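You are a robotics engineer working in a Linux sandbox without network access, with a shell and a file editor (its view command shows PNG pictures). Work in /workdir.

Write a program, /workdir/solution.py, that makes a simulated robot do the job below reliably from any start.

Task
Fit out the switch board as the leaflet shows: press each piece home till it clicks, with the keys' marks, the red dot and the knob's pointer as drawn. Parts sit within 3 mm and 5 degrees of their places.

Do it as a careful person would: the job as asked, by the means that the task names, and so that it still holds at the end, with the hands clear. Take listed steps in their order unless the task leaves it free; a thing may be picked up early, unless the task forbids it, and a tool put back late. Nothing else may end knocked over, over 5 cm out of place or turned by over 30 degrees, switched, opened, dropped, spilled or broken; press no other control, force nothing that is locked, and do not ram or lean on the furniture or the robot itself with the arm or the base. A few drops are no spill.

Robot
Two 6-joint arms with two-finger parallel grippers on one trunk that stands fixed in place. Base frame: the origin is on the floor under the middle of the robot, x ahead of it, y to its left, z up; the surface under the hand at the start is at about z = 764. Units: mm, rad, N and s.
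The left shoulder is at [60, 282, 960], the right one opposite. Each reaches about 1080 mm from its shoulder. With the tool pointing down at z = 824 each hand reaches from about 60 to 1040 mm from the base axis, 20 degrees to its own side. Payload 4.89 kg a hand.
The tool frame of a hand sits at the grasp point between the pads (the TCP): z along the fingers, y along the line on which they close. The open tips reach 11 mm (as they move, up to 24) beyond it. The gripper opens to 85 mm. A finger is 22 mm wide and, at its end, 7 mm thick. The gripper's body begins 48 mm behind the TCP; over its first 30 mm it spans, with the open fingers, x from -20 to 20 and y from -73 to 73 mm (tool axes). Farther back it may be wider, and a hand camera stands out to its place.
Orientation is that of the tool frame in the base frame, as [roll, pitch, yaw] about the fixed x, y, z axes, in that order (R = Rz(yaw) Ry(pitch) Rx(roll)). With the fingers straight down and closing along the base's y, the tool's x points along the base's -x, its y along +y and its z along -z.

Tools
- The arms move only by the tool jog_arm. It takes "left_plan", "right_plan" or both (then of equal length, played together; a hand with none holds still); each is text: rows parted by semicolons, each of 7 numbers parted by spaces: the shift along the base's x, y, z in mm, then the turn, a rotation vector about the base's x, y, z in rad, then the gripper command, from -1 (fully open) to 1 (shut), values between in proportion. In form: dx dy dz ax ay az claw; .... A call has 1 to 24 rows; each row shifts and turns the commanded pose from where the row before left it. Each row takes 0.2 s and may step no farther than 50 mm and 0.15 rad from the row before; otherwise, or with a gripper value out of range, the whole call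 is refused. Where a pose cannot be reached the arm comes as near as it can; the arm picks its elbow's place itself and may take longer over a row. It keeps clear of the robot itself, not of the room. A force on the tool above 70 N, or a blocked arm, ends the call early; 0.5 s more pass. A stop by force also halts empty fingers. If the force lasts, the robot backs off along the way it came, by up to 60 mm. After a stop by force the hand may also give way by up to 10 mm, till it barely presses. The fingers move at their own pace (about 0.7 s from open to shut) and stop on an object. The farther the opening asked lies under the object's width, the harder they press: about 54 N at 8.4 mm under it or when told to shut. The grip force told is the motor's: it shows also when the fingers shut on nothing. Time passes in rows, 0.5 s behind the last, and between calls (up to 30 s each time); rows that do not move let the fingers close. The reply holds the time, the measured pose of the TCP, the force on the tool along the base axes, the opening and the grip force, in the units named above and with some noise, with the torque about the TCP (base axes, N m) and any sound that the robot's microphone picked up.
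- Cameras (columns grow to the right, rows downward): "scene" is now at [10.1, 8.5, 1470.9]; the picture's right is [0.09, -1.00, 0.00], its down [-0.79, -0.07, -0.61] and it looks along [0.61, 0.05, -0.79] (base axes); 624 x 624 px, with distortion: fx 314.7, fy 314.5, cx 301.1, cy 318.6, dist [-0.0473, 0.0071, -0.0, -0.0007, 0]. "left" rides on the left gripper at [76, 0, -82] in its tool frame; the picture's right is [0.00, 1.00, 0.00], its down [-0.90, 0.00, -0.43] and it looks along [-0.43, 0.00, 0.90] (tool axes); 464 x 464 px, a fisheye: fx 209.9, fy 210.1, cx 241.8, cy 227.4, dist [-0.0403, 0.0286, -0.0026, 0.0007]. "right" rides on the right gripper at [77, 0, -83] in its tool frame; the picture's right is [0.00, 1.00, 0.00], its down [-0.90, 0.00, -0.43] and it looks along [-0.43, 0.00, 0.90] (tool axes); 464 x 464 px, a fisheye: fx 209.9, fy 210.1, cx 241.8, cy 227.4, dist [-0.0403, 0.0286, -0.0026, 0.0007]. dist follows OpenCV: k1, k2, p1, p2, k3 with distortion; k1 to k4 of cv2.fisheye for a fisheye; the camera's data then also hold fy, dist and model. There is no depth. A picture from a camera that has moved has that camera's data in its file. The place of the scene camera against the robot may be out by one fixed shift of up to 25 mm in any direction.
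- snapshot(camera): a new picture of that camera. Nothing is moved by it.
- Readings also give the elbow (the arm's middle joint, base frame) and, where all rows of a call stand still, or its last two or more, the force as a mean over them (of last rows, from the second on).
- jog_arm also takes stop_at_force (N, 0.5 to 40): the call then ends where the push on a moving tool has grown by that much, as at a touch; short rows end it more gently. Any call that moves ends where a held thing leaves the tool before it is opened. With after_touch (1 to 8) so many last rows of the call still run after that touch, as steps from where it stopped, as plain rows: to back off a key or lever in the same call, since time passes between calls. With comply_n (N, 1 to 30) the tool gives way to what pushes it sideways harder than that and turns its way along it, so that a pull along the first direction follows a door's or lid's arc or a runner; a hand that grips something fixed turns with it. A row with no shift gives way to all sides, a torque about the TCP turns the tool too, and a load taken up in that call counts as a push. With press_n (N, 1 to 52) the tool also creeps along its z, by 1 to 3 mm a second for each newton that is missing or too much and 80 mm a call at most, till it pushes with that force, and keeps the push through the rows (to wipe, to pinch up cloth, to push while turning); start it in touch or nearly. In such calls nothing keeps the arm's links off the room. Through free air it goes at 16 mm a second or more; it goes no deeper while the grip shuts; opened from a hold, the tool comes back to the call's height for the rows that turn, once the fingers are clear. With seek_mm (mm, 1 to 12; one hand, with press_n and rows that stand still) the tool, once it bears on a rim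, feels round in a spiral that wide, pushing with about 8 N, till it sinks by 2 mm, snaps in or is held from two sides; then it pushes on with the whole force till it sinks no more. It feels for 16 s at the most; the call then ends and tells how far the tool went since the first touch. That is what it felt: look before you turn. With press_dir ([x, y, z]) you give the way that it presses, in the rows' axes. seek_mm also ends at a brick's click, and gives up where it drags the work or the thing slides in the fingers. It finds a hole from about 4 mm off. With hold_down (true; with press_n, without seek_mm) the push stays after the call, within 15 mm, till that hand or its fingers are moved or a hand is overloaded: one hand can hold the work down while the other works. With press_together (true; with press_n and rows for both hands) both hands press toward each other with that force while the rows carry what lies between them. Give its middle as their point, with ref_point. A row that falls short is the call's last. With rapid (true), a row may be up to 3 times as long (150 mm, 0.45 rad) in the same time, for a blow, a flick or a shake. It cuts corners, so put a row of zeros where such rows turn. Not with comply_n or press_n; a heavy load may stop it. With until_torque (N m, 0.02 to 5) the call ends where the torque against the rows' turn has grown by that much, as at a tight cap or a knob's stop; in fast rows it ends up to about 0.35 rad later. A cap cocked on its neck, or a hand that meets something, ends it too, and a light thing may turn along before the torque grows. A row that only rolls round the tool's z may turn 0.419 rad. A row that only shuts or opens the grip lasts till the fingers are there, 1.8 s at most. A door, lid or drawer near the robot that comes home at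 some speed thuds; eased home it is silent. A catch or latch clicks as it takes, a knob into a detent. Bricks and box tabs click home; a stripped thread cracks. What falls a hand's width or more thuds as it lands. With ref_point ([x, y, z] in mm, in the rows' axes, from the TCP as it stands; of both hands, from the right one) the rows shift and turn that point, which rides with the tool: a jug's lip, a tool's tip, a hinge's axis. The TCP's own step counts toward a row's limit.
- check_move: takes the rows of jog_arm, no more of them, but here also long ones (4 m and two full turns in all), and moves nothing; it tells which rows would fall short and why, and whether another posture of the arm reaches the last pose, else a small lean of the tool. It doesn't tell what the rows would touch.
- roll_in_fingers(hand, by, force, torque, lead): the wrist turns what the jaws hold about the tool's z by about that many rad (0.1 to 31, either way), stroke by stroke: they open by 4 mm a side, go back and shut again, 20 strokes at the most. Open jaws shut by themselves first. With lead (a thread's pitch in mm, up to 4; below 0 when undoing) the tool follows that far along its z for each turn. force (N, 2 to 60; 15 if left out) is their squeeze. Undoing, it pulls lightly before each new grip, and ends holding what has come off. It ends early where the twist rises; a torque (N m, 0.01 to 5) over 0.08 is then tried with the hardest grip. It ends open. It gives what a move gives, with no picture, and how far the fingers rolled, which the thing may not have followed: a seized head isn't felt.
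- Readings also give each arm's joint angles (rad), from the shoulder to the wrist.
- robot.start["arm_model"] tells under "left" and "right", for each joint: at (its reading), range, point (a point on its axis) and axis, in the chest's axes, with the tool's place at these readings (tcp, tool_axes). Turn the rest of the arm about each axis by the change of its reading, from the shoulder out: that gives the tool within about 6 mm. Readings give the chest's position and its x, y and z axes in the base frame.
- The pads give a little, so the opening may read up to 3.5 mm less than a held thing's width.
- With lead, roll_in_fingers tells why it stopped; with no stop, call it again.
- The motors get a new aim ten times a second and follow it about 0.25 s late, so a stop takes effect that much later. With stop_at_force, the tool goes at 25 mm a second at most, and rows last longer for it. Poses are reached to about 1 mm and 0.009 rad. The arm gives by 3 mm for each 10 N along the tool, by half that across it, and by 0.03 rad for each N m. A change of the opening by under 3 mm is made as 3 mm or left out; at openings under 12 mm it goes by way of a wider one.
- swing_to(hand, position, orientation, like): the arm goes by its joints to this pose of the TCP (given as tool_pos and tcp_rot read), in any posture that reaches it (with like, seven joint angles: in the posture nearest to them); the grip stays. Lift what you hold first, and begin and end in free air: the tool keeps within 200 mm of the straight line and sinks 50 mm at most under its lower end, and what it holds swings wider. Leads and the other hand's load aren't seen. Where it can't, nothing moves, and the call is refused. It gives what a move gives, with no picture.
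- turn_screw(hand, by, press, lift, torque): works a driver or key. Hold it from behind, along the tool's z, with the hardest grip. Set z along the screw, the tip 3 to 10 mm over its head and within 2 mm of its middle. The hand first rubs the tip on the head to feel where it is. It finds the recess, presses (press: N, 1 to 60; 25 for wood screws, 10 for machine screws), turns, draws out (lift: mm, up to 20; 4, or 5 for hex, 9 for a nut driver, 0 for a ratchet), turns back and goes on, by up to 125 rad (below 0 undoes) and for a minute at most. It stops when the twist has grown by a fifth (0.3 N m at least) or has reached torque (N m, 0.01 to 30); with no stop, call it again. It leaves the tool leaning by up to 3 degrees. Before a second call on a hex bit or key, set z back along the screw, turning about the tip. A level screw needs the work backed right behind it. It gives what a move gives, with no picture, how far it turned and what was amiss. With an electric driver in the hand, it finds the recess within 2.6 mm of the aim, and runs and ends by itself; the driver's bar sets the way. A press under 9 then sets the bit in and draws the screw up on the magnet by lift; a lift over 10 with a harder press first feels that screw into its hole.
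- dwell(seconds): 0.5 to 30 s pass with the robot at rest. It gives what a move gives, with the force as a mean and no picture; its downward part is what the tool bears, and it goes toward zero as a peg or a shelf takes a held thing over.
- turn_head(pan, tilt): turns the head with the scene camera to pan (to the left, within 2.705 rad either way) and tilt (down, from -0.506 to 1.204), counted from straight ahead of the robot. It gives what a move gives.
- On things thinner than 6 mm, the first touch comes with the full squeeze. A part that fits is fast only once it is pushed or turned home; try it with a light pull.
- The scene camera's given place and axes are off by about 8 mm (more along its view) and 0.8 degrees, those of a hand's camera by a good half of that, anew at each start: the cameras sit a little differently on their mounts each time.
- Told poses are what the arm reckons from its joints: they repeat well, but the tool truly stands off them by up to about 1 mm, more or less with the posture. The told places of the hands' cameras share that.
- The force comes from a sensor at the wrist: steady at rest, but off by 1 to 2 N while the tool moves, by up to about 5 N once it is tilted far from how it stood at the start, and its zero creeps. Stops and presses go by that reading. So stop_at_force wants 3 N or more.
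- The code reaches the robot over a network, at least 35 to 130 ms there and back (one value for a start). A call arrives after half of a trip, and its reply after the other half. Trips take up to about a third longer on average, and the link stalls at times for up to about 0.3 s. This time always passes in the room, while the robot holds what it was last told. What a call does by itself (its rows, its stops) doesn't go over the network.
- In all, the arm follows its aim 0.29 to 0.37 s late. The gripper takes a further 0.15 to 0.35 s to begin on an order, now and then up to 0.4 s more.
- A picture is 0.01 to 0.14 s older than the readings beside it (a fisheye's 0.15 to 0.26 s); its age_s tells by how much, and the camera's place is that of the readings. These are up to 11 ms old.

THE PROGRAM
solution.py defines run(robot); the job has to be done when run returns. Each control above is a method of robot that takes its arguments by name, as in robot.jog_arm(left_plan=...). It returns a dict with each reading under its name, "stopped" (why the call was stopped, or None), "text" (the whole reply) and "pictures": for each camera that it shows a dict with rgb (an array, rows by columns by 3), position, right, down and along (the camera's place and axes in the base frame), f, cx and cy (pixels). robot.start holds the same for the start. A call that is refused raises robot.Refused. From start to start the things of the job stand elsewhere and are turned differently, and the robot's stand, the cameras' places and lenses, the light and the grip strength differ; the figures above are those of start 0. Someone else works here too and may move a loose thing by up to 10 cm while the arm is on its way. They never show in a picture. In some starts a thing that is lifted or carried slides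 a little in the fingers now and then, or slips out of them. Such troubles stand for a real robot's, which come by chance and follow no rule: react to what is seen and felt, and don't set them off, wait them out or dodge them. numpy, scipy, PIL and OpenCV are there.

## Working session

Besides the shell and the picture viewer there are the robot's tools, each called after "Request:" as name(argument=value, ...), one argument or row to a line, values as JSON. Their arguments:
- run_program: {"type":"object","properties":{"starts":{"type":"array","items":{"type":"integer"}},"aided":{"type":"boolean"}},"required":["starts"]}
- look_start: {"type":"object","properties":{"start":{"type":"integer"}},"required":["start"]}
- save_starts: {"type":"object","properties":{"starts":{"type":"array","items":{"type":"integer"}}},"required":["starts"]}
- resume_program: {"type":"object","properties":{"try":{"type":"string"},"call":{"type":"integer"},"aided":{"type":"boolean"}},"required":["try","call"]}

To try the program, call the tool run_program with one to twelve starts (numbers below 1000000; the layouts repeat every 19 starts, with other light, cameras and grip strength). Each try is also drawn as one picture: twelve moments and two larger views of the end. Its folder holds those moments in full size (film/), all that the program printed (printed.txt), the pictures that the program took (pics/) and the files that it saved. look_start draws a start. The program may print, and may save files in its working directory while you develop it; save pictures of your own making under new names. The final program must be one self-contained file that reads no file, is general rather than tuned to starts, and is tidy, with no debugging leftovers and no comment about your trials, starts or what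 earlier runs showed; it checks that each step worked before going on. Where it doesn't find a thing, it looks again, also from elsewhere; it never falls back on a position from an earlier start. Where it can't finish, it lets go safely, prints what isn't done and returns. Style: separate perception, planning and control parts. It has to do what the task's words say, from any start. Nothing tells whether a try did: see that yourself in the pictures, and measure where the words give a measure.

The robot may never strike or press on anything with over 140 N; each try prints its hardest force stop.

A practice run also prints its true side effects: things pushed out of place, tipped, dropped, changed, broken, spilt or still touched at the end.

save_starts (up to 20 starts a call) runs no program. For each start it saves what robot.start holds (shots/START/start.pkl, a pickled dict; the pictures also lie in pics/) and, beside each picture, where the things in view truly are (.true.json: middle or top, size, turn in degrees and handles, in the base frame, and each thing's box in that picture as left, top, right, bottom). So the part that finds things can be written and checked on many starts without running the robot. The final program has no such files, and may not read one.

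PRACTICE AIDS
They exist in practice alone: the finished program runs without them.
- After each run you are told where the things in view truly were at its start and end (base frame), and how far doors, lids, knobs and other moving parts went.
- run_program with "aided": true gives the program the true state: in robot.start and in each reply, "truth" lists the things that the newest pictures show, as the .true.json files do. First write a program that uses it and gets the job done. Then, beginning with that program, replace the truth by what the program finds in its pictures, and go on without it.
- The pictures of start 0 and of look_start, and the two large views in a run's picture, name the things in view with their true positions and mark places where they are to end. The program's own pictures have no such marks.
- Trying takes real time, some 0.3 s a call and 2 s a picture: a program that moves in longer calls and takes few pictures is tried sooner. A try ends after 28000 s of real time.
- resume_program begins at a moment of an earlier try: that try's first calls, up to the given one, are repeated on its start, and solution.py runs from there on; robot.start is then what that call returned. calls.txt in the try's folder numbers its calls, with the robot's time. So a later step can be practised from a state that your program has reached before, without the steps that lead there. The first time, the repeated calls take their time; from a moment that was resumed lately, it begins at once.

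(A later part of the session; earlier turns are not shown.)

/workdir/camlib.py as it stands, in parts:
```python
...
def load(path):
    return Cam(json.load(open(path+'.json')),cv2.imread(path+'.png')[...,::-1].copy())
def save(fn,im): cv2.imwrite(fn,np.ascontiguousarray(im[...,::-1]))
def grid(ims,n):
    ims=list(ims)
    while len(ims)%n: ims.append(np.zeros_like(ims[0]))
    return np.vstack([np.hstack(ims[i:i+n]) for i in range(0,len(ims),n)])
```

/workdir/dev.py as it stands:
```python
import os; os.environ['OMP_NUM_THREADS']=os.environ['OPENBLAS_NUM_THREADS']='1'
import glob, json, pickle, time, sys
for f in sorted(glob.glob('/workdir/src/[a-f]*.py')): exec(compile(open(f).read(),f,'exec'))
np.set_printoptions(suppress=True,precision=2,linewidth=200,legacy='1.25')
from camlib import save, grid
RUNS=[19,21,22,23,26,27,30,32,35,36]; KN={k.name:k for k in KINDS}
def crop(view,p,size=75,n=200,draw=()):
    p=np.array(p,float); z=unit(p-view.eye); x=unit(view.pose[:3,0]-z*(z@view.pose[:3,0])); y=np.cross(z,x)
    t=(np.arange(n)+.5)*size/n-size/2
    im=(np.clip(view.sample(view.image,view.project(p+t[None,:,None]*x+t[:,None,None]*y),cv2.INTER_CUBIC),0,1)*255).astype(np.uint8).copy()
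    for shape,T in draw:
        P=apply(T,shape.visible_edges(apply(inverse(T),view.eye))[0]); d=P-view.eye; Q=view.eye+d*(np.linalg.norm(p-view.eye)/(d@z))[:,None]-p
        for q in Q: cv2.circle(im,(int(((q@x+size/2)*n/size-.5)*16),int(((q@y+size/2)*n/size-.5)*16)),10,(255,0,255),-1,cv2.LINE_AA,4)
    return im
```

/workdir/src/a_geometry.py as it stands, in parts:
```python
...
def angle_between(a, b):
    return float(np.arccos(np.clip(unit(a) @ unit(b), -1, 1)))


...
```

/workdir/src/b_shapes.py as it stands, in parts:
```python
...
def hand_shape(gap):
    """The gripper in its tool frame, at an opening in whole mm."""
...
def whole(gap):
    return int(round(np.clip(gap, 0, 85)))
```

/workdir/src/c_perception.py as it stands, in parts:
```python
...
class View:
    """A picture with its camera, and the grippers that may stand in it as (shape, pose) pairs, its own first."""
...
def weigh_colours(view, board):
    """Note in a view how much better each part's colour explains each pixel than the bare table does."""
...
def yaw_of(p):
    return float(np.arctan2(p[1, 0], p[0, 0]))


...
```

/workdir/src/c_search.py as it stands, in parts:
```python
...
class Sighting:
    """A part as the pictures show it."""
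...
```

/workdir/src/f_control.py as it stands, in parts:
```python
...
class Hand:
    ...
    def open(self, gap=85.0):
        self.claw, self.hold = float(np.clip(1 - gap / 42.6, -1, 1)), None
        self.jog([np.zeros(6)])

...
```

```bash
cd /workdir; cut -c1-200 runs/011_start19/trace.txt | sed -n '150,640p' | grep -v "\] pick \|still_there True\|^        \|find_parts" | awk '{print}' | head -150
```

```text
[ 491 #248] refine piano switch [751.9 157.2 782.9] tilt77 yaw-180 m1878 f1.51 s0.70 l0.02 k0.19 (0.0s)
[ 497 #250] feel left touch=False off [0.3 0.3 0.5] F[ 1.1  0.  -0.1] (0.0s)
[ 499 #251] shut left gap 38.0 F[ 1.  -0.1  0.1] (0.0s)
[ 503 #254] find_held piano switch [751.7 157.3 879. ] tilt78 yaw-180 m1748 f1.56 s0.74 l0.00 k0.00 views1 slid [-0.1 -0.  -0.2] [-0.   0.2 -0. ] (0.1s)
[ 512 #260] find_held piano switch [504.2   9.4 861.8] tilt39 yaw-179 m724 f0.76 s0.50 l0.13 k0.39 views2 slid [ 0.8  0.4 -1.2] [ 0.1  0.  -0.2] (0.1s)
[ 518 #262] feel right touch=False off [-0.1 -0.3 -0.4] F[-0.9 -2.1 -0.5] (0.0s)
[ 520 #263] shut right gap 44.1 F[-0.1 -2.7 -0.7] (0.0s)
[ 524 #267] find_held piano switch [504.3   9.4 861.6] tilt39 yaw-180 m891 f0.82 s0.51 l0.05 k0.38 views2 slid [-0.2  0.1  0.1] [-0.1  0.3  0.1] (0.1s)
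[ 524 #267] hand_over to right (0.8s)
[ 538 #273] find_held piano switch [779.7 -17.7 840.2] tilt9 yaw-0 m298 f0.74 s0.32 l0.40 k-0.09 views1 slid [-3.  -0.1  1.6] [-0.1 -8.9 -0.1] (0.1s)
[ 538 #273] track_board [742.8  18.9 811.4] [-0.5 -0.6  0. ] -0.15 (0.0s)
[ 540 #275] find_held piano switch [778.5 -21.8 845.1] tilt2 yaw-0 m492 f0.98 s0.40 l0.34 k-0.03 views1 slid [ 1.7 -0.  -2.8] [ 0.5 -2.4  0.2] (0.1s)
[ 540 #275] track_board [742.8  18.7 811.4] [-0.1 -0.2  0. ] -0.17 (0.0s)
[ 540 #275] line_up home [778.7 -17.7 834.2] lean 10.8 (0.5s)
[ 543 #277] feel right touch=True off [ 0.3 -0.6 15.6] F[0.4 0.9 1. ] (0.0s)
[ 545 #278] press 20 {'comply_n': 3} [778.8 -17.1 849.3] F[ 2.8  0.2 18. ] gap44.1 (0.0s)
[ 546 #279] press 2 {} [778.8 -17.4 849.4] F[3.1 2.7 1.8] gap44.1 (0.0s)
[ 564 #280] press 22 {'seek_mm': 5} [778.9 -12.3 845.3] F[-7.8 -1.5  7.2] gap44.1 (0.0s)
[ 566 #281] press 2 {} [779.  -12.4 845.4] F[-5.1  0.9  1.3] gap44.1 (0.0s)
[ 569 #284] find_held piano switch [779.1 -21.9 843.1] tilt3 yaw0 m517 f1.11 s0.38 l0.45 k0.13 views1 slid [ 0.  -0.2 -0.6] [ 1.1  3.3 -0. ] (0.1s)
[ 569 #284] track_board [742.   19.6 811.5] [-0.8  0.9  0. ] -0.26 (0.0s)
[ 569 #284] line_up home [778.1 -18.3 833.8] lean 7.6 (0.2s)
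[ 572 #286] feel right touch=True off [ 0.3  0.7 16.1] F[0.  0.4 1. ] (0.0s)
[ 574 #287] press 20 {'comply_n': 3} [778.  -17.3 849.4] F[-3.5  0.1 19.8] gap44.1 (0.0s)
[ 576 #288] press 2 {} [777.9 -17.6 849.7] F[2.2 0.6 3.1] gap44.1 (0.0s)
[ 593 #289] press 22 {'seek_mm': 5} [776.7 -11.6 844.9] F[-7.1 -5.8 10.4] gap44.1 (0.0s)
[ 595 #290] press 2 {} [777.1 -11.3 845. ] F[-3.  -4.6  2.3] gap44.1 (0.0s)
[ 598 #293] find_held piano switch [778.5 -19.  840.9] tilt15 yaw-0 m476 f1.29 s0.41 l0.46 k-0.09 views1 slid [-1.9 -0.   1.1] [  0.1 -14.5   0.1] (0.1s)
[ 598 #293] track_board [742.   19.6 811.5] [0. 0. 0.] -0.26 (0.0s)
[ 603 #297] find_held piano switch [777.7 -21.1 841.5] tilt0 yaw-0 m720 f1.11 s0.44 l0.18 k0.08 views1 slid [0.3 0.1 0.1] [ 0.  -0.1 -0. ] (0.1s)
[ 603 #297] track_board [742.   19.6 811.5] [0. 0. 0.] -0.26 (0.0s)
[ 603 #297] line_up home [778.3 -13.7 834.2] lean 22.1 (0.4s)
[ 607 #299] feel right touch=True off [-0.6  0.2 14.5] F[0.5 1.4 0.8] (0.0s)
[ 608 #300] press 20 {'comply_n': 3} [777.3 -12.5 848.2] F[-4.   2.8 18.8] gap44.1 (0.0s)
[ 610 #301] press 2 {} [777.6 -12.7 848.5] F[0.3 3.1 2.5] gap44.1 (0.0s)
[ 622 #302] call [] stopped in row 5 (right hand): it sank and bears again, or is held from two sides; the commanded pose is now the measured one (0.0s)
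[ 622 #302] press 22 {'seek_mm': 5} [775.5  -8.5 842.1] F[-0.1  1.5  1.3] gap44.1 (0.0s)
[ 624 #303] press 22 {'comply_n': 6} [775.4  -8.2 841.9] F[-2.8 -1.5 22. ] gap44.1 (0.0s)
[ 626 #304] press 32 {'comply_n': 6} [775.3  -8.1 841.7] F[-1.3 -1.4 31.2] gap44.1 (0.0s)
[ 627 #305] press 42 {'comply_n': 6} [775.3  -8.  841.6] F[-4.1 -3.4 42.1] gap44.1 (0.0s)
[ 629 #306] press 52 {'comply_n': 6} [775.3  -7.6 840.5] F[-4.3 -2.5 50.8] gap44.1 (0.0s)
[ 631 #307] press 2 {} [774.8  -7.9 840.9] F[3.2 3.2 3.6] gap44.1 (0.0s)
[ 636 #311] find_seated None (0.0s)
[ 642 #315] SETBACK the part did not click home
[ 709 #351] still_there False (0.0s)
[ 709 #351] SETBACK the piano switch has moved
[ 726 #361] still_there False (0.0s)
[ 726 #361] SETBACK the piano switch has moved
[ 742 #371] still_there False (0.0s)
[ 742 #371] SETBACK the piano switch has moved
[ 758 #381] still_there False (0.0s)
[ 758 #381] SETBACK the piano switch has moved
[ 774 #391] still_there False (0.0s)
[ 774 #391] SETBACK the piano switch has moved
[ 790 #401] still_there False (0.0s)
[ 790 #401] SETBACK the piano switch has moved
[ 806 #411] still_there False (0.0s)
[ 806 #411] SETBACK the piano switch has moved
[ 806 #411] fit ======== piano switch the piano switch has moved (52.7s)
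[ 821 #421] refine bell push [725.2 259.2 787.8] tilt0 yaw-1 m1857 f1.41 s0.68 l0.01 k0.44 (0.1s)
[ 827 #423] feel left touch=False off [-0.   0.4  0.8] F[ 0.9 -0.5 -0.4] (0.0s)
[ 829 #424] shut left gap 44.1 F[ 1.  -0.6 -0.2] (0.0s)
[ 833 #427] find_held bell push [725.1 258.7 876.4] tilt1 yaw-1 m1697 f1.24 s0.61 l0.00 k0.38 views1 slid [-0.4  0.2 -0.1] [ 0.1 -0.6 -0. ] (0.1s)
[ 837 #430] find_held bell push [778.  -60.3 842.7] tilt0 yaw-0 m1682 f1.35 s0.55 l0.03 k0.38 views1 slid [0.2 0.2 0.1] [ 0.  -0.3  0.1] (0.1s)
[ 837 #430] track_board [739.2  18.3 811.4] [-2.8 -1.3 -0. ] -0.96 (0.0s)
[ 839 #432] find_held bell push [773.9 -62.6 842.4] tilt0 yaw-1 m1731 f1.36 s0.55 l0.00 k0.38 views1 slid [ 0.1 -0.2  0.1] [-0.1 -0.1  0.1] (0.1s)
[ 839 #432] track_board [739.   17.9 811.4] [-0.2 -0.3 -0. ] -1.34 (0.0s)
[ 839 #432] line_up home [772.8 -62.8 836.2] lean 0.7 (0.4s)
[ 844 #434] feel left touch=False off [-0.2 -0.1  0.7] F[ 0.8 -0.2  1. ] (0.0s)
[ 846 #435] press 22 {'comply_n': 6} [773.  -63.  836.5] F[-3.2  0.6 20.9] gap44.1 (0.0s)
[ 847 #436] press 32 {'comply_n': 6} [772.8 -63.3 836.1] F[-3.9  1.8 31. ] gap44.1 (0.0s)
[ 849 #437] call ['heard: snap'] None (0.0s)
[ 849 #437] press 42 {'comply_n': 6} [772.8 -62.9 835.4] F[-5.9  2.8 41.4] gap44.1 (0.0s)
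[ 851 #438] press 2 {} [772.8 -62.9 835.4] F[ 2.6 -2.3  2.3] gap44.1 (0.0s)
[ 856 #442] find_seated bell push [773.2 -63.  812. ] tilt0 yaw-1 m1636 f1.42 s0.58 l0.00 k0.39 off [ 0.1 -0.1 -0.3] (0.0s)
[ 856 #442] fit ======== bell push None (3.7s)
[ 874 #450] refine pilot lamp [899.  271.  783.1] tilt99 yaw92 m964 f1.46 s0.73 l0.01 k0.00 (0.0s)
[ 880 #452] feel left touch=False off [-0.2 -0.1  0.4] F[ 1.  -0.4  0.3] (0.0s)
[ 881 #453] shut left gap 17.7 F[ 1.1 -0.4  0.2] (0.0s)
[ 885 #456] find_held pilot lamp [904.8 268.7 884.1] tilt99 yaw93 m467 f0.80 s0.65 l0.00 k0.00 views1 slid [-0.2  0.  -0.1] [ 0.   0.2 -0. ] (0.1s)
[ 896 #462] find_held pilot lamp [500.1   9.3 863.9] tilt49 yaw-101 m418 f0.96 s0.52 l0.02 k0.00 views2 slid [ 1.8 -0.1 -1.3] [ 0.   1.5 -0.1] (0.1s)
[ 900 #464] feel right touch=False off [-0.8 -0.3 -0.1] F[-1.2 -2.7  0.3] (0.0s)
[ 902 #465] shut right gap 20.7 F[ 1.3 -2.2  0.4] (0.0s)
[ 905 #469] find_held pilot lamp [499.3   9.6 863.8] tilt49 yaw-101 m232 f0.52 s0.64 l0.11 k0.00 views2 slid [0.3 0.2 0.1] [-0.  0. -0.] (0.1s)
[ 905 #469] hand_over to right (0.7s)
[ 916 #474] find_held pilot lamp [708.5  58.7 833.5] tilt33 yaw-96 m176 f0.81 s0.25 l0.00 k0.00 views1 slid [-10.2   0.    9.4] [  0.1 -32.3   0.1] (0.0s)
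[ 916 #474] SETBACK the pilot lamp is not to be made out between the jaws
[ 928 #480] feel right touch=True off [ 0.4 -0.1 61.6] F[0.1 0.  1.8] (0.0s)
[ 998 #498] refine pilot lamp [451.5  94.9 781.2] tilt0 yaw-7 m445 f1.00 s0.60 l0.00 k0.00 (0.0s)
[1004 #500] feel left touch=False off [ 0.3 -0.3 -0.4] F[ 0.6  0.3 -0.4] (0.0s)
[1005 #501] shut left gap 20.7 F[ 0.5  0.2 -0.2] (0.0s)
[1009 #504] find_held pilot lamp [454.1  90.  861.6] tilt0 yaw-7 m93 f0.23 s0.53 l0.00 k0.00 views1 slid [-5.6  0.4 11.3] [-0.2  0.2 -0. ] (0.1s)
[1015 #508] find_held pilot lamp [708.   58.7 831.6] tilt31 yaw2 m224 f0.97 s0.33 l0.13 k0.00 views1 slid [-10.2   0.2  11.5] [  0. -31.  -0.] (0.1s)
[1015 #508] track_board [739.   18.4 811.4] [0.1 0.5 0. ] -1.40 (0.0s)
[1015 #508] line_up None (0.3s)
[1015 #508] SETBACK the other hand cannot take the part
[1027 #512] feel left touch=True off [ 0.3 -0.2 55.8] F[-0.3 -1.1  2.2] (0.0s)
[1061 #529] refine pilot lamp [463.2  94.5 776.2] tilt74 yaw-8 m849 f1.38 s0.68 l0.03 k0.00 (0.0s)
[1066 #531] feel left touch=False off [ 0.2 -0.1  0.8] F[ 1.  -0.6  0.3] (0.0s)
[1068 #532] shut left gap 17.7 F[ 1.2 -0.8  0.4] (0.0s)
[1072 #535] find_held pilot lamp [466.8  90.9 884.8] tilt74 yaw-8 m153 f0.26 s0.76 l0.00 k0.00 views1 slid [-0.4  0.1 -0.2] [-0.   0.1  0. ] (0.1s)
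[1083 #541] find_held pilot lamp [499.8  10.1 861.9] tilt36 yaw-97 m203 f0.43 s0.62 l0.01 k0.00 views2 slid [ 0.4  0.6 -0.3] [ 0.  -0.1 -0.1] (0.1s)
[1089 #543] feel right touch=False off [ 0.2 -0.2 -0.4] F[-0.8 -2.9 -0.3] (0.0s)
[1090 #544] shut right gap 20.7 F[-1.5 -3.3 -0.1] (0.0s)
[1094 #548] find_held pilot lamp [500.   10.2 861.9] tilt38 yaw-97 m61 f0.18 s0.57 l0.27 k0.00 views2 slid [0.1 0.  0. ] [ 0.6  1.9 -0.1] (0.1s)
[1094 #548] hand_over to right (0.7s)
[1104 #553] find_held pilot lamp [705.7  66.7 845.7] tilt11 yaw-92 m164 f0.51 s0.45 l0.00 k0.00 views1 slid [-1.2  0.3 -1.6] [  0.  -11.7   0. ] (0.1s)
[1104 #553] track_board [739.7  19.  811.4] [0.7 0.6 0. ] -1.43 (0.0s)
[1105 #555] find_held pilot lamp [705.2  66.6 842.2] tilt6 yaw-92 m260 f0.70 s0.62 l0.00 k0.00 views1 slid [-1.6  0.3  0.2] [ 0.1 -5.3  0. ] (0.1s)
[1105 #555] track_board [739.8  19.3 811.4] [0.  0.3 0. ] -1.35 (0.0s)
[1107 #557] find_held pilot lamp [705.2  68.4 844.3] tilt0 yaw-91 m246 f0.72 s0.54 l0.00 k0.00 views1 slid [ 0.1 -0.1  0. ] [-0.   0.1 -0. ] (0.0s)
[1107 #557] track_board [739.8  19.3 811.4] [ 0. -0.  0.] -1.32 (0.0s)
[1107 #557] line_up home [706.5  63.3 838.5] lean 15.1 (0.8s)
[1111 #559] feel right touch=True off [ 0.1  0.3 16.1] F[-0.4 -0.9  0.5] (0.0s)
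[1112 #560] press 20 {'comply_n': 3} [706.5  63.2 854.5] F[-3.  -2.9 18.4] gap20.7 (0.0s)
[1114 #561] press 2 {} [706.3  63.3 854.5] F[ 2.  -0.1  1.5] gap20.7 (0.0s)
[1124 #562] call [] stopped in row 5 (right hand): it sank and bears again, or is held from two sides; the commanded pose is now the measured one (0.0s)
[1124 #562] press 22 {'seek_mm': 5} [708.7  61.8 848.1] F[ 0.3 -0.6  1.7] gap20.7 (0.0s)
[1126 #563] press 2 {} [708.7  61.8 848.1] F[-0.4 -0.6  2.6] gap20.7 (0.0s)
[1129 #566] find_held pilot lamp [704.6  67.6 843.8] tilt0 yaw-91 m226 f0.68 s0.52 l0.00 k0.00 views1 slid [0.1 0.1 0. ] [0. 0. 0.] (0.1s)
[1129 #566] track_board [739.8  19.3 811.4] [0. 0. 0.] -1.32 (0.0s)
[1129 #566] line_up home [706.5  63.2 838.5] lean 15.1 (0.3s)
[1133 #568] feel right touch=True off [ 0.5 -0.7 13.3] F[ 0.9 -2.1 -0.5] (0.0s)
[1135 #569] press 20 {'comply_n': 3} [707.7  61.8 847.4] F[-2.5 -5.2 19.2] gap20.7 (0.0s)
[1137 #570] press 22 {'comply_n': 6} [707.7  61.7 847.3] F[-3.9 -6.  22.8] gap20.7 (0.0s)
[1138 #571] press 32 {'comply_n': 6} [707.5  61.5 847.2] F[-3.7 -6.2 31.5] gap20.7 (0.0s)
[1140 #572] press 42 {'comply_n': 6} [707.6  61.2 846.9] F[-4.7 -4.6 40.7] gap20.7 (0.0s)
[1142 #573] press 52 {'comply_n': 6} [707.6  61.1 846.6] F[-4.4 -5.3 50.4] gap20.7 (0.0s)
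[1144 #574] press 2 {} [706.5  61.1 847.1] F[ 2.9 -0.8  3.2] gap20.7 (0.0s)
[1149 #578] find_seated None (0.0s)
[1154 #582] SETBACK the part did not click home
[1218 #593] refine pilot lamp [702.6  69.9 814.2] tilt0 yaw3 m496 f1.26 s0.71 l0.00 k0.00 (0.0s)
[1240 #597] refine pilot lamp [702.6  70.  814.2] tilt0 yaw5 m496 f1.26 s0.71 l0.00 k0.00 (0.0s)
[1245 #599] feel left touch=False off [-0.5 -0.4  0. ] F[0.5 0.  0.3] (0.0s)
[1246 #600] shut left gap 20.7 F[0.4 0.2 0.4] (0.0s)
[1250 #603] find_held pilot lamp [707.6  62.3 859.8] tilt29 yaw9 m177 f0.76 s0.34 l0.07 k0.00 views1 slid [-9.8 -0.2 12.6] [ -0.1 -29.   -0. ] (0.1s)
[1250 #603] SETBACK the other hand cannot take the part
[1261 #607] feel left touch=True off [ 0.3  0.  56.6] F[ 0.4 -1.   1.5] (0.0s)
[1293 #624] refine pilot lamp [463.7 104.5 775.7] tilt88 yaw98 m845 f1.28 s0.72 l0.01 k0.00 (0.0s)
[1299 #626] feel left touch=False off [-0.3  0.5  0.9] F[ 0.6  0.  -0.2] (0.0s)
[1300 #627] shut left gap 17.7 F[ 0.7 -0.1 -0.2] (0.0s)
[1304 #630] find_held pilot lamp [462.4  98.6 885.7] tilt89 yaw98 m202 f0.37 s0.75 l0.00 k0.00 views1 slid [-0.2  0.  -0. ] [-0.   0.2  0. ] (0.1s)
[1317 #636] find_held pilot lamp [500.   10.5 862.3] tilt45 yaw-79 m349 f0.83 s0.57 l0.00 k0.00 views2 slid [-0.   0.3 -0.3] [ 0. -0. -0.] (0.1s)
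[1322 #638] feel right touch=False off [ 0.3 -0.  -0.2] F[-1.5 -2.4 -0.3] (0.0s)
[1324 #639] shut right gap 20.7 F[-1.6 -2.1 -0.1] (0.0s)
[1327 #643] find_held pilot lamp [500.5  11.2 861. ] tilt41 yaw-79 m16 f0.06 s0.41 l0.16 k0.00 views2 slid [-0.1  0.4  1.4] [-1.1 -5.3  0.1] (0.1s)
[1327 #643] hand_over to right (0.7s)
[1337 #648] find_held pilot lamp [701.   61.4 829.2] tilt23 yaw-59 m137 f0.73 s0.19 l0.02 k0.00 views1 slid [-10.   -0.2  13.3] [ -0.1 -23.3  -0. ] (0.1s)
[1337 #648] SETBACK the pilot lamp is not to be made out between the jaws
[1351 #654] feel right touch=True off [ 0.3  0.3 60.6] F[-0.4  0.3  0.7] (0.0s)
```

```bash
cd /workdir; cat >> dev.py <<'E'
class Run:
    def __init__(s,name):
        s.dir=glob.glob(f'/workdir/runs/{name}*')[0]; s.log=pickle.load(open(s.dir+'/log.pkl','rb')); s.cache={}
    def view(s,i):
        if i not in s.cache:
            e=s.log['views'][i]; f=f"{s.dir}/pics/{e['call']:03d}_{e['side']}"; pic=json.load(open(f+'.json')); pic['rgb']=cv2.imread(f+'.png')[...,::-1]
            v=View(pic,e['mount'],[(hand_shape(whole(g)),t) for g,t in e['hands']]); v.tag=i; v.call=e['call']; v.board=e['board']
            if e['board'] is not None: weigh_colours(v,e['board'])
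            if len(s.cache)>40: s.cache.pop(next(iter(s.cache)))
            s.cache[i]=v
        return s.cache[i]
    def at(s,call): return s.view(next(i for i,e in enumerate(s.log['views']) if e['call']==call))
    def unpack(s,x):
        if isinstance(x,tuple) and isinstance(x[0],str):
            if x[0]=='view': return s.view(x[1])
            if x[0]=='kind': return KN[x[1]]
            if x[0]=='shape': return KN[x[1]].shape if x[1] in KN else globals()[x[1]]
            if x[0]=='sighting': return Sighting(KN[x[1]],x[2].copy())
        if isinstance(x,list): return [s.unpack(y) for y in x]
        return x
    def call(s,name,n):
        c=next(c for c in s.log['calls'] if c[0]==name and c[1]==n); return s.unpack(c[2]),s.unpack(c[3])
def S(s): return 'None' if s is None else f"{s.kind.name} {s.centre} tilt{np.degrees(angle_between(s.where[:3,2],Z)):.0f} yaw{np.degrees(yaw_of(s.where)):.0f} m{s.merit:.0f} f{s.fill:.2f} s{s.support:.2f} l{s.leak:.2f} k{s.marked:.2f}"
def full(v): return (v.image*255).astype(np.uint8)
E
cat > t_a.py <<'E'
exec(open('dev.py').read())
R=Run('011_start19')
ims=[full(R.at(n)) for n in (113,138,474,100,99,504)]
save('pics/a.png',grid(ims,3))
E
python3 t_a.py
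```

```text
Traceback (most recent call last):
  File "/workdir/t_a.py", line 3, in <module>
    ims=[full(R.at(n)) for n in (113,138,474,100,99,504)]
              ~~~~^^^
  File "<string>", line 26, in at
  File "<string>", line 20, in view
FileNotFoundError: [Errno 2] No such file or directory: '/workdir/runs/011_start19/pics/113_right.json'
```

View /workdir/pics/a.png

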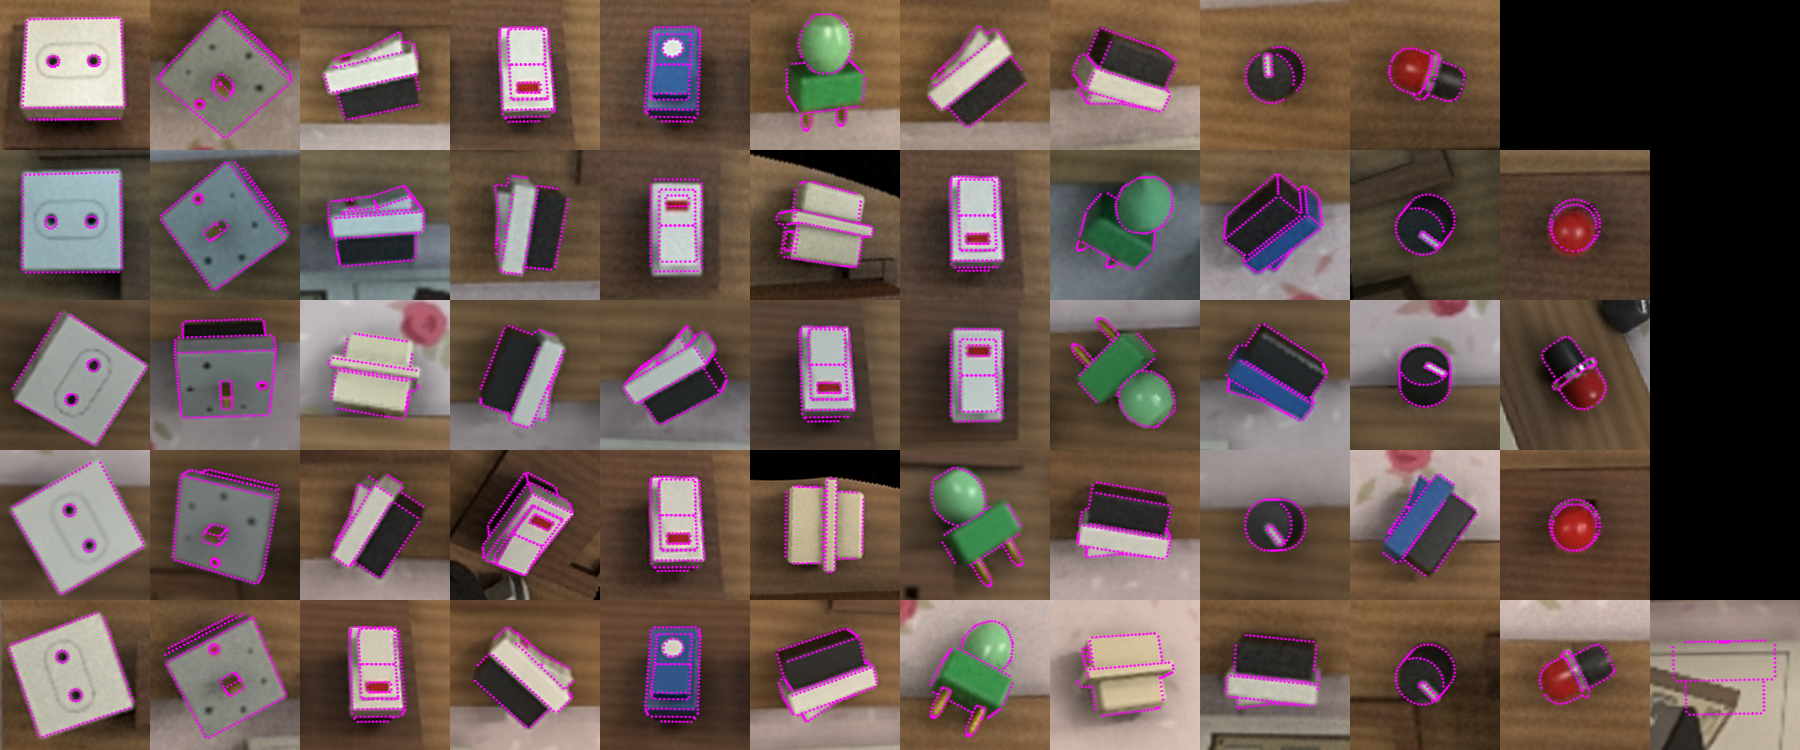

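```bash
cd /workdir; ls runs/011_start19/pics | grep png | wc -l; ls runs/011_start19/pics | grep png | sed -n '1,60p' | tr '\n' ' '; python3 -c "
import pickle;l=pickle.load(open('runs/011_start19/log.pkl','rb'));print(len(l['views']),[e['call'] for e in l['views']][:60])"; ls runs/011_start19/pics | grep png | tail -5; grep -c snapshot runs/011_start19/calls.txt
```

```text
277
000_left.png 000_right.png 000_scene.png 003_scene.png 005_left.png 008_left.png 010_left.png 013_left.png 015_left.png 018_left.png 021_left.png 024_left.png 026_left.png 028_left.png 031_left.png 033_left.png 037_right.png 040_right.png 042_right.png 045_right.png 047_right.png 050_right.png 053_right.png 056_right.png 058_right.png 060_right.png 063_right.png 065_right.png 069_left.png 072_left.png 077_left.png 084_left.png 088_left.png 098_left.png 1011_right.png 1013_right.png 1017_right.png 101_left.png 1024_right.png 1027_right.png 1036_right.png 1038_right.png 103_left.png 1040_right.png 1076_left.png 1078_left.png 1081_right.png 1083_right.png 1087_right.png 108_left.png 1094_right.png 1097_right.png 1107_right.png 1109_right.png 1111_right.png 1113_right.png 1115_right.png 1119_right.png 1124_right.png 1129_right.png 273 [5, 7, 9, 11, 13, 15, 18, 20, 22, 24, 26, 28, 31, 33, 35, 37, 39, 41, 44, 46, 48, 50, 52, 54, 57, 59, 63, 69, 72, 80, 82, 84, 88, 94, 99, 100, 106, 107, 113, 126, 128, 132, 134, 138, 142, 144, 148, 152, 154, 158, 162, 164, 168, 172, 174, 178, 182, 184, 188, 192]
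964_left.png
968_left.png
975_left.png
981_left.png
982_right.png
274
```

```bash
cd /workdir; python3 - <<'E'
s=open('dev.py').read()
s=s.replace("s.cache={}\n","s.cache={}\n        s.files=sorted((f[:-4] for f in glob.glob(s.dir+'/pics/*t.png') if '/000_' not in f),key=lambda f:int(f.split('/')[-1].split('_')[0]))\n")
s=s.replace("""f=f"{s.dir}/pics/{e['call']:03d}_{e['side']}";""","f=s.files[i]; assert f.endswith(e['side']);")
open('dev.py','w').write(s)
E
python3 t_a.py
```

```text
(no output)
```

View /workdir/pics/a.png

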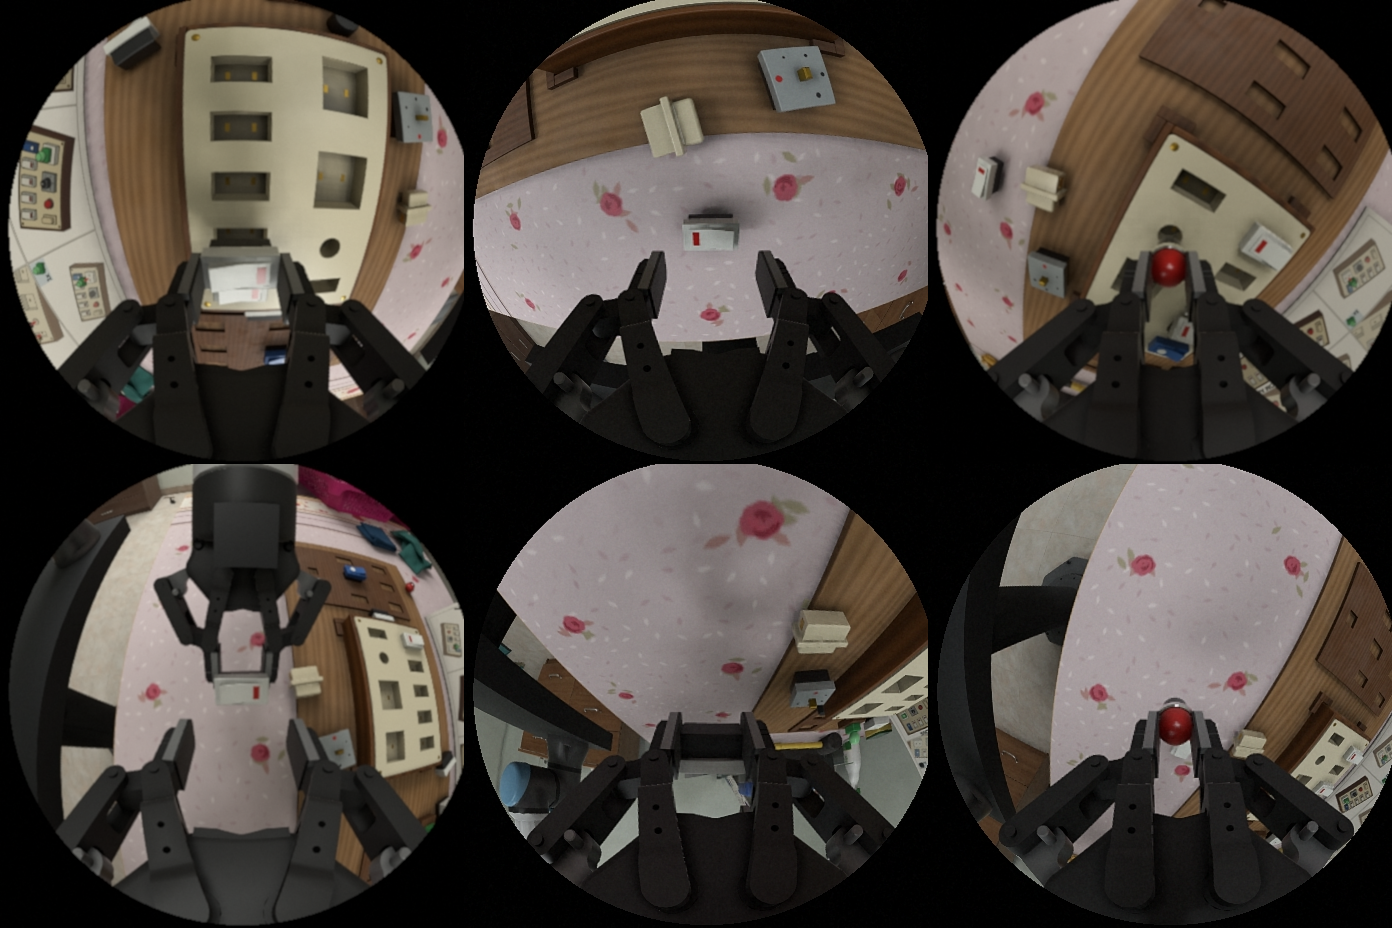

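```bash
cd /workdir; cut -c1-170 runs/011_start19/trace.txt | sed -n '150,640p' | grep -v "\] pick \|still_there\|^        \|find_parts\|feel .*False\|press 2 \|track_board" | awk -F'#' '{split($2,a,"]"); if (a[1]>654) print}' | sed 's/ (0\.[0-9]s)//' | head -70
```

```text
[1432 #672] refine pilot lamp [449.4  95.  781.8] tilt6 yaw-3 m478 f1.02 s0.67 l0.00 k0.00
[1439 #675] shut left gap 20.7 F[ 0.2  0.2 -0.3]
[1443 #678] find_held pilot lamp [447.2  94.8 862.4] tilt2 yaw-3 m72 f0.15 s0.60 l0.00 k0.00 views1 slid [-5.   0.1 11.8] [ 0.7  6.4 -0.1]
[1448 #682] find_held pilot lamp [710.4  59.  832.7] tilt33 yaw3 m172 f0.76 s0.35 l0.15 k0.00 views1 slid [-10.6   0.1  11.5] [  0.3 -33.4   0. ]
[1448 #682] line_up None
[1448 #682] SETBACK the other hand cannot take the part
[1460 #686] feel left touch=True off [ 0.7 -0.2 57.4] F[ 0.7 -1.   2.2]
[1532 #727] refine pilot lamp [458.2  97.2 776.5] tilt76 yaw-48 m908 f1.37 s0.75 l0.02 k0.00
[1539 #730] shut left gap 17.7 F[0.9 0.  0.4]
[1544 #733] find_held pilot lamp [458.8 103.3 885.9] tilt76 yaw-48 m253 f0.47 s0.68 l0.00 k0.00 views1 slid [-0.1  0.2 -0. ] [ 0.  -0.3 -0. ]
[1554 #739] find_held pilot lamp [496.8  11.7 862.1] tilt36 yaw-103 m217 f0.45 s0.66 l0.01 k0.00 views2 slid [ 0.1  0.6 -0.8] [ 0.1 -2.   0.3]
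[1562 #742] shut right gap 20.7 F[-2.1 -2.9  0.2]
[1565 #746] find_held pilot lamp [497.1  12.1 862. ] tilt36 yaw-103 m83 f0.24 s0.55 l0.28 k0.00 views2 slid [ 0.1 -0.1  0.1] [ 0.  0. -0.]
[1565 #746] hand_over to right
[1575 #751] find_held pilot lamp [705.9  62.1 833.6] tilt42 yaw-99 m161 f0.79 s0.34 l0.14 k0.00 views1 slid [-10.4  -0.6   9.2] [ -0.4 -42.5  -0.2]
[1575 #751] line_up None
[1575 #751] SETBACK the other hand cannot take the part
[1589 #757] feel right touch=True off [ 0.1  0.3 53.1] F[-0.5  0.6  0.7]
[1624 #775] refine pilot lamp [461.1 106.8 775.8] tilt75 yaw56 m882 f1.38 s0.72 l0.03 k0.00
[1631 #778] shut left gap 17.7 F[ 0.7 -0.4 -0.2]
[1635 #781] find_held pilot lamp [460.4 101.2 886.8] tilt75 yaw56 m204 f0.35 s0.77 l0.00 k0.00 views1 slid [-0.1  0.2 -0.1] [-0.  -0.1  0. ]
[1647 #787] find_held pilot lamp [497.6  11.9 861.5] tilt38 yaw-74 m274 f0.69 s0.50 l0.01 k0.00 views2 slid [-0.1  0.1 -0.3] [-0.  -0.1  0.1]
[1655 #790] shut right gap 20.7 F[ 0.1 -5.   0.2]
[1659 #794] find_held pilot lamp [497.   12.5 861.1] tilt38 yaw-74 m71 f0.19 s0.52 l0.17 k0.00 views2 slid [-0.2 -0.4  0.3] [ 0.  -0.1 -0. ]
[1659 #794] hand_over to right
[1668 #799] find_held pilot lamp [703.3  72.7 844.4] tilt10 yaw-61 m257 f0.75 s0.51 l0.00 k0.00 views1 slid [ 0.7  0.7 -0.9] [ 0.5 -9.6  0.1]
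[1670 #801] find_held pilot lamp [703.2  66.2 832.3] tilt17 yaw-60 m264 f1.11 s0.33 l0.00 k0.00 views1 slid [-7.3  0.2 10.6] [  0.1 -17.    0.1]
[1670 #801] line_up None
[1670 #801] SETBACK the other hand cannot take the part
[1670 #801] fit ======== pilot lamp the other hand cannot take the part (261.6s)
[1690 #812] refine china fuse [583.   43.1 781.1] tilt90 yaw9 m1984 f1.85 s0.71 l0.00 k0.00
[1698 #815] shut left gap 44.1 F[1.6 0.3 0.1]
[1702 #818] find_held china fuse [583.3  45.1 872.9] tilt62 yaw9 m537 f1.15 s0.36 l0.07 k0.00 views1 slid [-1.7 -0.8 11.5] [ 0.1 27.9 -0.1]
[1702 #818] SETBACK the other hand cannot take the part
[1712 #821] feel left touch=True off [ 0.5 -0.2 43. ] F[ 1.2  1.3 -0.9]
[1736 #834] feel right touch=True off [-0.2  0.3 57.9] F[-0.7 -0.1  1.1]
[1769 #853] refine china fuse [451.5  99.1 773.6] tilt80 yaw88 m1586 f1.69 s0.59 l0.01 k0.00
[1777 #856] shut left gap 44.1 F[0.8 0.1 0. ]
[1781 #859] find_held china fuse [437.6 100.  871. ] tilt128 yaw88 m-371 f-0.72 s0.34 l0.00 k0.00 views1 slid [-6.3 -0.8 11.6] [-0.5 48.1 -0.8]
[1796 #866] find_held china fuse [498.9  11.4 866.2] tilt104 yaw-159 m-27 f-0.13 s0.14 l0.23 k-0.12 views2 slid [-7.8  1.1  1. ] [  -1.6 -165.4    2.6]
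[1796 #866] SETBACK the china fuse is not to be made out between the jaws
[1817 #874] feel left touch=True off [ 0.5  0.1 46.8] F[ 0.9  0.9 -0.9]
[1838 #888] SETBACK the china fuse is not where it was
[1853 #896] SETBACK the china fuse has moved
[1868 #906] refine china fuse [450.1  98.  774.5] tilt83 yaw-92 m768 f0.81 s0.60 l0.03 k0.00
[1876 #909] shut left gap 44.1 F[1.2 0.1 0.2]
[1880 #912] find_held china fuse [450.   98.3 884.4] tilt97 yaw-92 m-211 f-0.35 s0.32 l0.03 k0.00 views1 slid [ 4.5  0.2 -0.7] [  0.3 180.    0. ]
[1893 #919] find_held china fuse [496.8   5.1 866.2] tilt43 yaw-21 m184 f0.36 s0.37 l0.01 k0.00 views2 slid [-7.   0.   1.3] [ 0.9 -6.   0.3]
[1901 #922] shut right gap 16.3 F[-3.1 -4.9  0.3]
[1904 #924] SETBACK the jaws did not close on the china fuse as planned
[1922 #931] SETBACK the left hand did not get where it was sent
[1931 #937] SETBACK the left hand did not get where it was sent
[1940 #943] SETBACK the left hand did not get where it was sent
[1940 #943] fit ======== china fuse the left hand did not get where it was sent (21.4s)
[1959 #954] refine two-pin socket [ 866.4 -199.   788.9] tilt0 yaw-172 m4248 f1.86 s0.68 l0.00 k0.31
[1966 #957] shut right gap 46.0 F[-1.4 -0.3  1.3]
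[1970 #960] find_held two-pin socket [ 866.4 -198.5  875.6] tilt0 yaw-172 m2579 f1.36 s0.64 l0.15 k0.35 views1 slid [-0.2  0.4 -0. ] [-0.  -0.2  0.2]
[1974 #963] find_held two-pin socket [700.2 -52.6 842.1] tilt0 yaw179 m2447 f1.23 s0.68 l0.15 k0.36 views1 slid [0.  0.4 0.3] [ 0.  -0.2  0.1]
[1974 #963] line_up home [694.1 -53.5 836.8] lean 0.6
[1979 #965] feel right touch=True off [-0.3  0.1  1.9] F[-1.4 -1.   2. ]
[1981 #966] press 22 {'comply_n': 6} [693.8 -53.3 838.3] F[-6.8 -3.5 21.4] gap46.0
[1982 #967] call ['heard: snap'] None
[1982 #967] press 32 {'comply_n': 6} [693.5 -53.6 837.5] F[-6.  -4.2 31.1] gap46.0
[1989 #972] find_seated two-pin socket [699.1 -52.9 812.4] tilt0 yaw-1 m4884 f1.95 s0.74 l0.00 k0.34 off [-0.3 -0.1  0.4]
[1989 #972] fit ======== two-pin socket None (3.7s)
[1995 #976] SETBACK there is no room to grip the fan regulator
[2006 #981] SETBACK the left hand did not get where it was sent
[2015 #987] SETBACK the left hand did not get where it was sent
[2024 #993] SETBACK the left hand did not get where it was sent
[2033 #999] SETBACK the left hand did not get where it was sent
```

```bash
cd /workdir; grep "SETBACK\|====" runs/011_start26/trace.txt | sed 's/ ([0-9.]*s)//' | awk '{k=$0; sub(/^\[[^]]*\]/,"",k); if (k==p) n++; else {if (n>0) print "   x" n+1; n=0; print}; p=k}'
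```

```text
[ 137 #83] fit ======== piano switch None
[ 248 #138] SETBACK the part did not click home
[ 321 #176] SETBACK the other hand cannot take the part
[ 363 #201] SETBACK the piano switch has moved
   x2
[ 406 #227] SETBACK the other hand cannot take the part
[ 439 #243] SETBACK the piano switch is not where it was
[ 518 #281] SETBACK the right hand did not get where it was sent
[ 556 #301] SETBACK the piano switch is not where it was
[ 556 #301] fit ======== piano switch the piano switch is not where it was
[ 595 #306] SETBACK the piano switch is not where it was
   x3
[ 948 #445] SETBACK the part did not click home
[1002 #476] SETBACK the piano switch is not where it was
   x4
[1180 #566] fit ======== piano switch the piano switch is not where it was
[1240 #596] SETBACK the piano switch is not where it was
   x8
[1657 #806] fit ======== piano switch the piano switch is not where it was
[1727 #837] fit ======== bell push None
[1785 #869] SETBACK the other hand cannot take the part
[1817 #888] SETBACK there is no room to grip the pilot lamp
[1897 #947] SETBACK no pilot lamp is to be seen
   x6
[2412 #1247] fit ======== pilot lamp no pilot lamp is to be seen
[2449 #1257] SETBACK the china fuse has moved
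[2489 #1279] SETBACK the china fuse is not to be made out between the jaws
[2562 #1324] SETBACK the china fuse is not where it was
   x6
[2893 #1510] fit ======== china fuse the china fuse is not where it was
[2964 #1541] fit ======== two-pin socket None
[2970 #1545] SETBACK there is no room to grip the fan regulator
[3082 #1587] SETBACK the part does not go into its seat
   x7
[3886 #1917] fit ======== fan regulator the part does not go into its seat
[3893 #1922] SETBACK there is no room to grip the fan knob
[3922 #1941] SETBACK the right hand did not get where it was sent
   x5
[4120 #2051] fit ======== fan knob None
[4268 #2111] SETBACK the part does not go into its seat
[4318 #2140] SETBACK the jaws did not close on the night lamp as planned
[4351 #2156] SETBACK the other hand cannot take the part
[4525 #2230] fit ======== night lamp None
```

```bash
cd /workdir; f=runs/011_start19; sed -n '922,938p' $f/calls.txt | tr '\n' ';'; echo; cut -c1-250 $f/trace.txt | awk -F'#' '{split($2,a,"]"); if (a[1]>=922 && a[1]<=937 || a[1]>=972 && a[1]<=982) print}' | head -30; echo; cut -c1-200 runs/011_start26/trace.txt | awk -F'#' '{split($2,a,"]"); if (a[1]>=100 && a[1]<=140 || a[1]>=1560 && a[1]<=1580) print}' | grep -v "press 2 \|pick"| head -40
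```

```text
922 1900.9 s jog_arm;923 1902.3 s jog_arm;924 1904.2 s jog_arm;925 1905.5 s jog_arm;926 1907.3 s jog_arm;927 1912.8 s jog_arm;928 1917.2 s jog_arm;929 1919.1 s jog_arm;930 1920.5 s jog_arm;931 1921.8 s jog_arm;932 1923.5 s jog_arm;933 1924.9 s jog_arm;934 1926.2 s jog_arm;935 1928.1 s jog_arm;936 1929.5 s jog_arm;937 1930.8 s jog_arm;938 1932.5 s jog_arm;
[1901 #922] shut right gap 16.3 F[-3.1 -4.9  0.3] (0.0s)
[1904 #924] SETBACK the jaws did not close on the china fuse as planned
[1922 #931] SETBACK the left hand did not get where it was sent
[1931 #937] SETBACK the left hand did not get where it was sent
[1989 #972] find_seated two-pin socket [699.1 -52.9 812.4] tilt0 yaw-1 m4884 f1.95 s0.74 l0.00 k0.34 off [-0.3 -0.1  0.4] (0.0s)
[1989 #972] fit ======== two-pin socket None (3.7s)
[1989 #972] pick fan regulator [612.7 -48.7 789.7] None None (2.0s)
[1995 #976] find_parts 
[1995 #976] SETBACK there is no room to grip the fan regulator
[2006 #981] SETBACK the left hand did not get where it was sent

[ 176 #103] find_held piano switch [402.  -12.2 865.1] tilt43 yaw180 m1622 f1.20 s0.62 l0.00 k0.42 views2 slid [ 2.1  1.1 -1.5] [-0.9  1.4 -0.1] (0.1s)
[ 181 #105] feel right touch=False off [-0.7 -0.4  0.1] F[-1.6 -0.1 -0.4] (0.0s)
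[ 183 #106] shut right gap 44.1 F[ 1.3 -2.3 -0.9] (0.0s)
[ 187 #110] find_held piano switch [401.3 -11.3 865.2] tilt43 yaw-180 m1639 f1.24 s0.62 l0.01 k0.34 views2 slid [ 0.9 -0.3  0.1] [-0.1  0.3 -0.1] (0.2s)
[ 187 #110] hand_over to right (0.8s)
[ 200 #116] find_held piano switch [679.   10.5 840.8] tilt15 yaw1 m462 f1.05 s0.40 l0.40 k-0.11 views1 slid [-1.6  0.1  1.9] [  0.5 -14.5  -0.7] (0.1s)
[ 200 #116] track_board [643.4 -29.8 811.8] [0.6 0.9 0. ] 0.13 (0.0s)
[ 205 #120] find_held piano switch [679.3   9.9 842.4] tilt0 yaw0 m471 f1.20 s0.39 l0.53 k0.17 views1 slid [-0.  -0.2 -0.1] [-0.1 -0.1  0. ] (0.1s)
[ 205 #120] track_board [643.3 -29.8 811.9] [-0.1  0.   0. ] 0.25 (0.0s)
[ 205 #120] line_up home [679.   16.  837.9] lean 13.8 (0.5s)
[ 209 #122] feel right touch=True off [ 0.5  0.1 13.6] F[0.5 0.2 0.5] (0.0s)
[ 210 #123] press 20 {'comply_n': 3} [679.2  17.1 850.9] F[-0.6  1.  17.4] gap44.1 (0.0s)
[ 229 #125] press 22 {'seek_mm': 5} [684.9  20.4 846.7] F[-6.   6.   7.6] gap44.1 (0.0s)
[ 231 #126] press 22 {'comply_n': 6} [684.7  20.6 846.5] F[-5.7  1.4 21.5] gap44.1 (0.0s)
[ 233 #127] press 32 {'comply_n': 6} [684.8  20.7 846.4] F[-5.2 -0.1 30.5] gap44.1 (0.0s)
[ 234 #128] press 42 {'comply_n': 6} [684.9  20.8 845.9] F[-4.3 -1.3 39.7] gap44.1 (0.0s)
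[ 236 #129] press 52 {'comply_n': 6} [685.   20.8 842.1] F[-5.8 -0.4 49.6] gap44.1 (0.0s)
[ 243 #134] find_seated None (0.0s)
[ 248 #138] find_parts 
[ 248 #138] SETBACK the part did not click home
[2997 #1562] find_held fan regulator [609.2 -36.8 844. ] tilt1 yaw1 m2054 f1.43 s0.64 l0.15 k0.00 views1 slid [-1.3 -0.3  2.3] [ 0.4 -0.6 -0.5] (0.1s)
[2997 #1562] track_board [643.3 -29.8 811.9] [0. 0. 0.] 0.25 (0.0s)
[2997 #1562] line_up home [581.1 -35.5 840.4] lean 12.6 (0.2s)
[3000 #1564] feel right touch=True off [ 0.4  0.5 14.1] F[-0.1 -0.5 -0.2] (0.0s)
[3002 #1565] press 20 {'comply_n': 3} [581.4 -34.6 854.2] F[-4.8  0.4 19.6] gap46.0 (0.0s)
[3020 #1567] press 22 {'seek_mm': 5} [586.  -37.7 854.2] F[-2.5  1.8  9.2] gap46.0 (0.0s)
[3025 #1571] find_held fan regulator [608.1 -36.  845.1] tilt1 yaw-0 m1907 f1.42 s0.58 l0.16 k0.00 views1 slid [-0.9 -0.  -0.6] [-0.  -0.5  0.1] (0.1s)
[3025 #1571] track_board [643.3 -29.8 811.9] [0. 0. 0.] 0.25 (0.0s)
[3025 #1571] line_up home [580.6 -35.4 839.9] lean 12.1 (0.2s)
[3029 #1573] feel right touch=True off [ 0.5  0.6 14.2] F[-0.1 -1.1 -0.5] (0.0s)
[3030 #1574] press 20 {'comply_n': 3} [580.9 -34.6 853.8] F[-2.1 -1.5 20.3] gap46.0 (0.0s)
[3049 #1576] press 22 {'seek_mm': 5} [585.2 -36.3 853.9] F[1.  2.2 4.9] gap46.0 (0.0s)
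[3054 #1580] find_held fan regulator [607.2 -35.8 845. ] tilt1 yaw-0 m1930 f1.36 s0.63 l0.16 k0.00 views1 slid [ 0.3  0.2 -0.1] [-0.  -0.6  0.2] (0.1s)
[3054 #1580] track_board [643.3 -29.8 811.9] [0. 0. 0.] 0.25 (0.0s)
[3054 #1580] line_up home [581.2 -35.7 840.1] lean 11.5 (0.2s)
```

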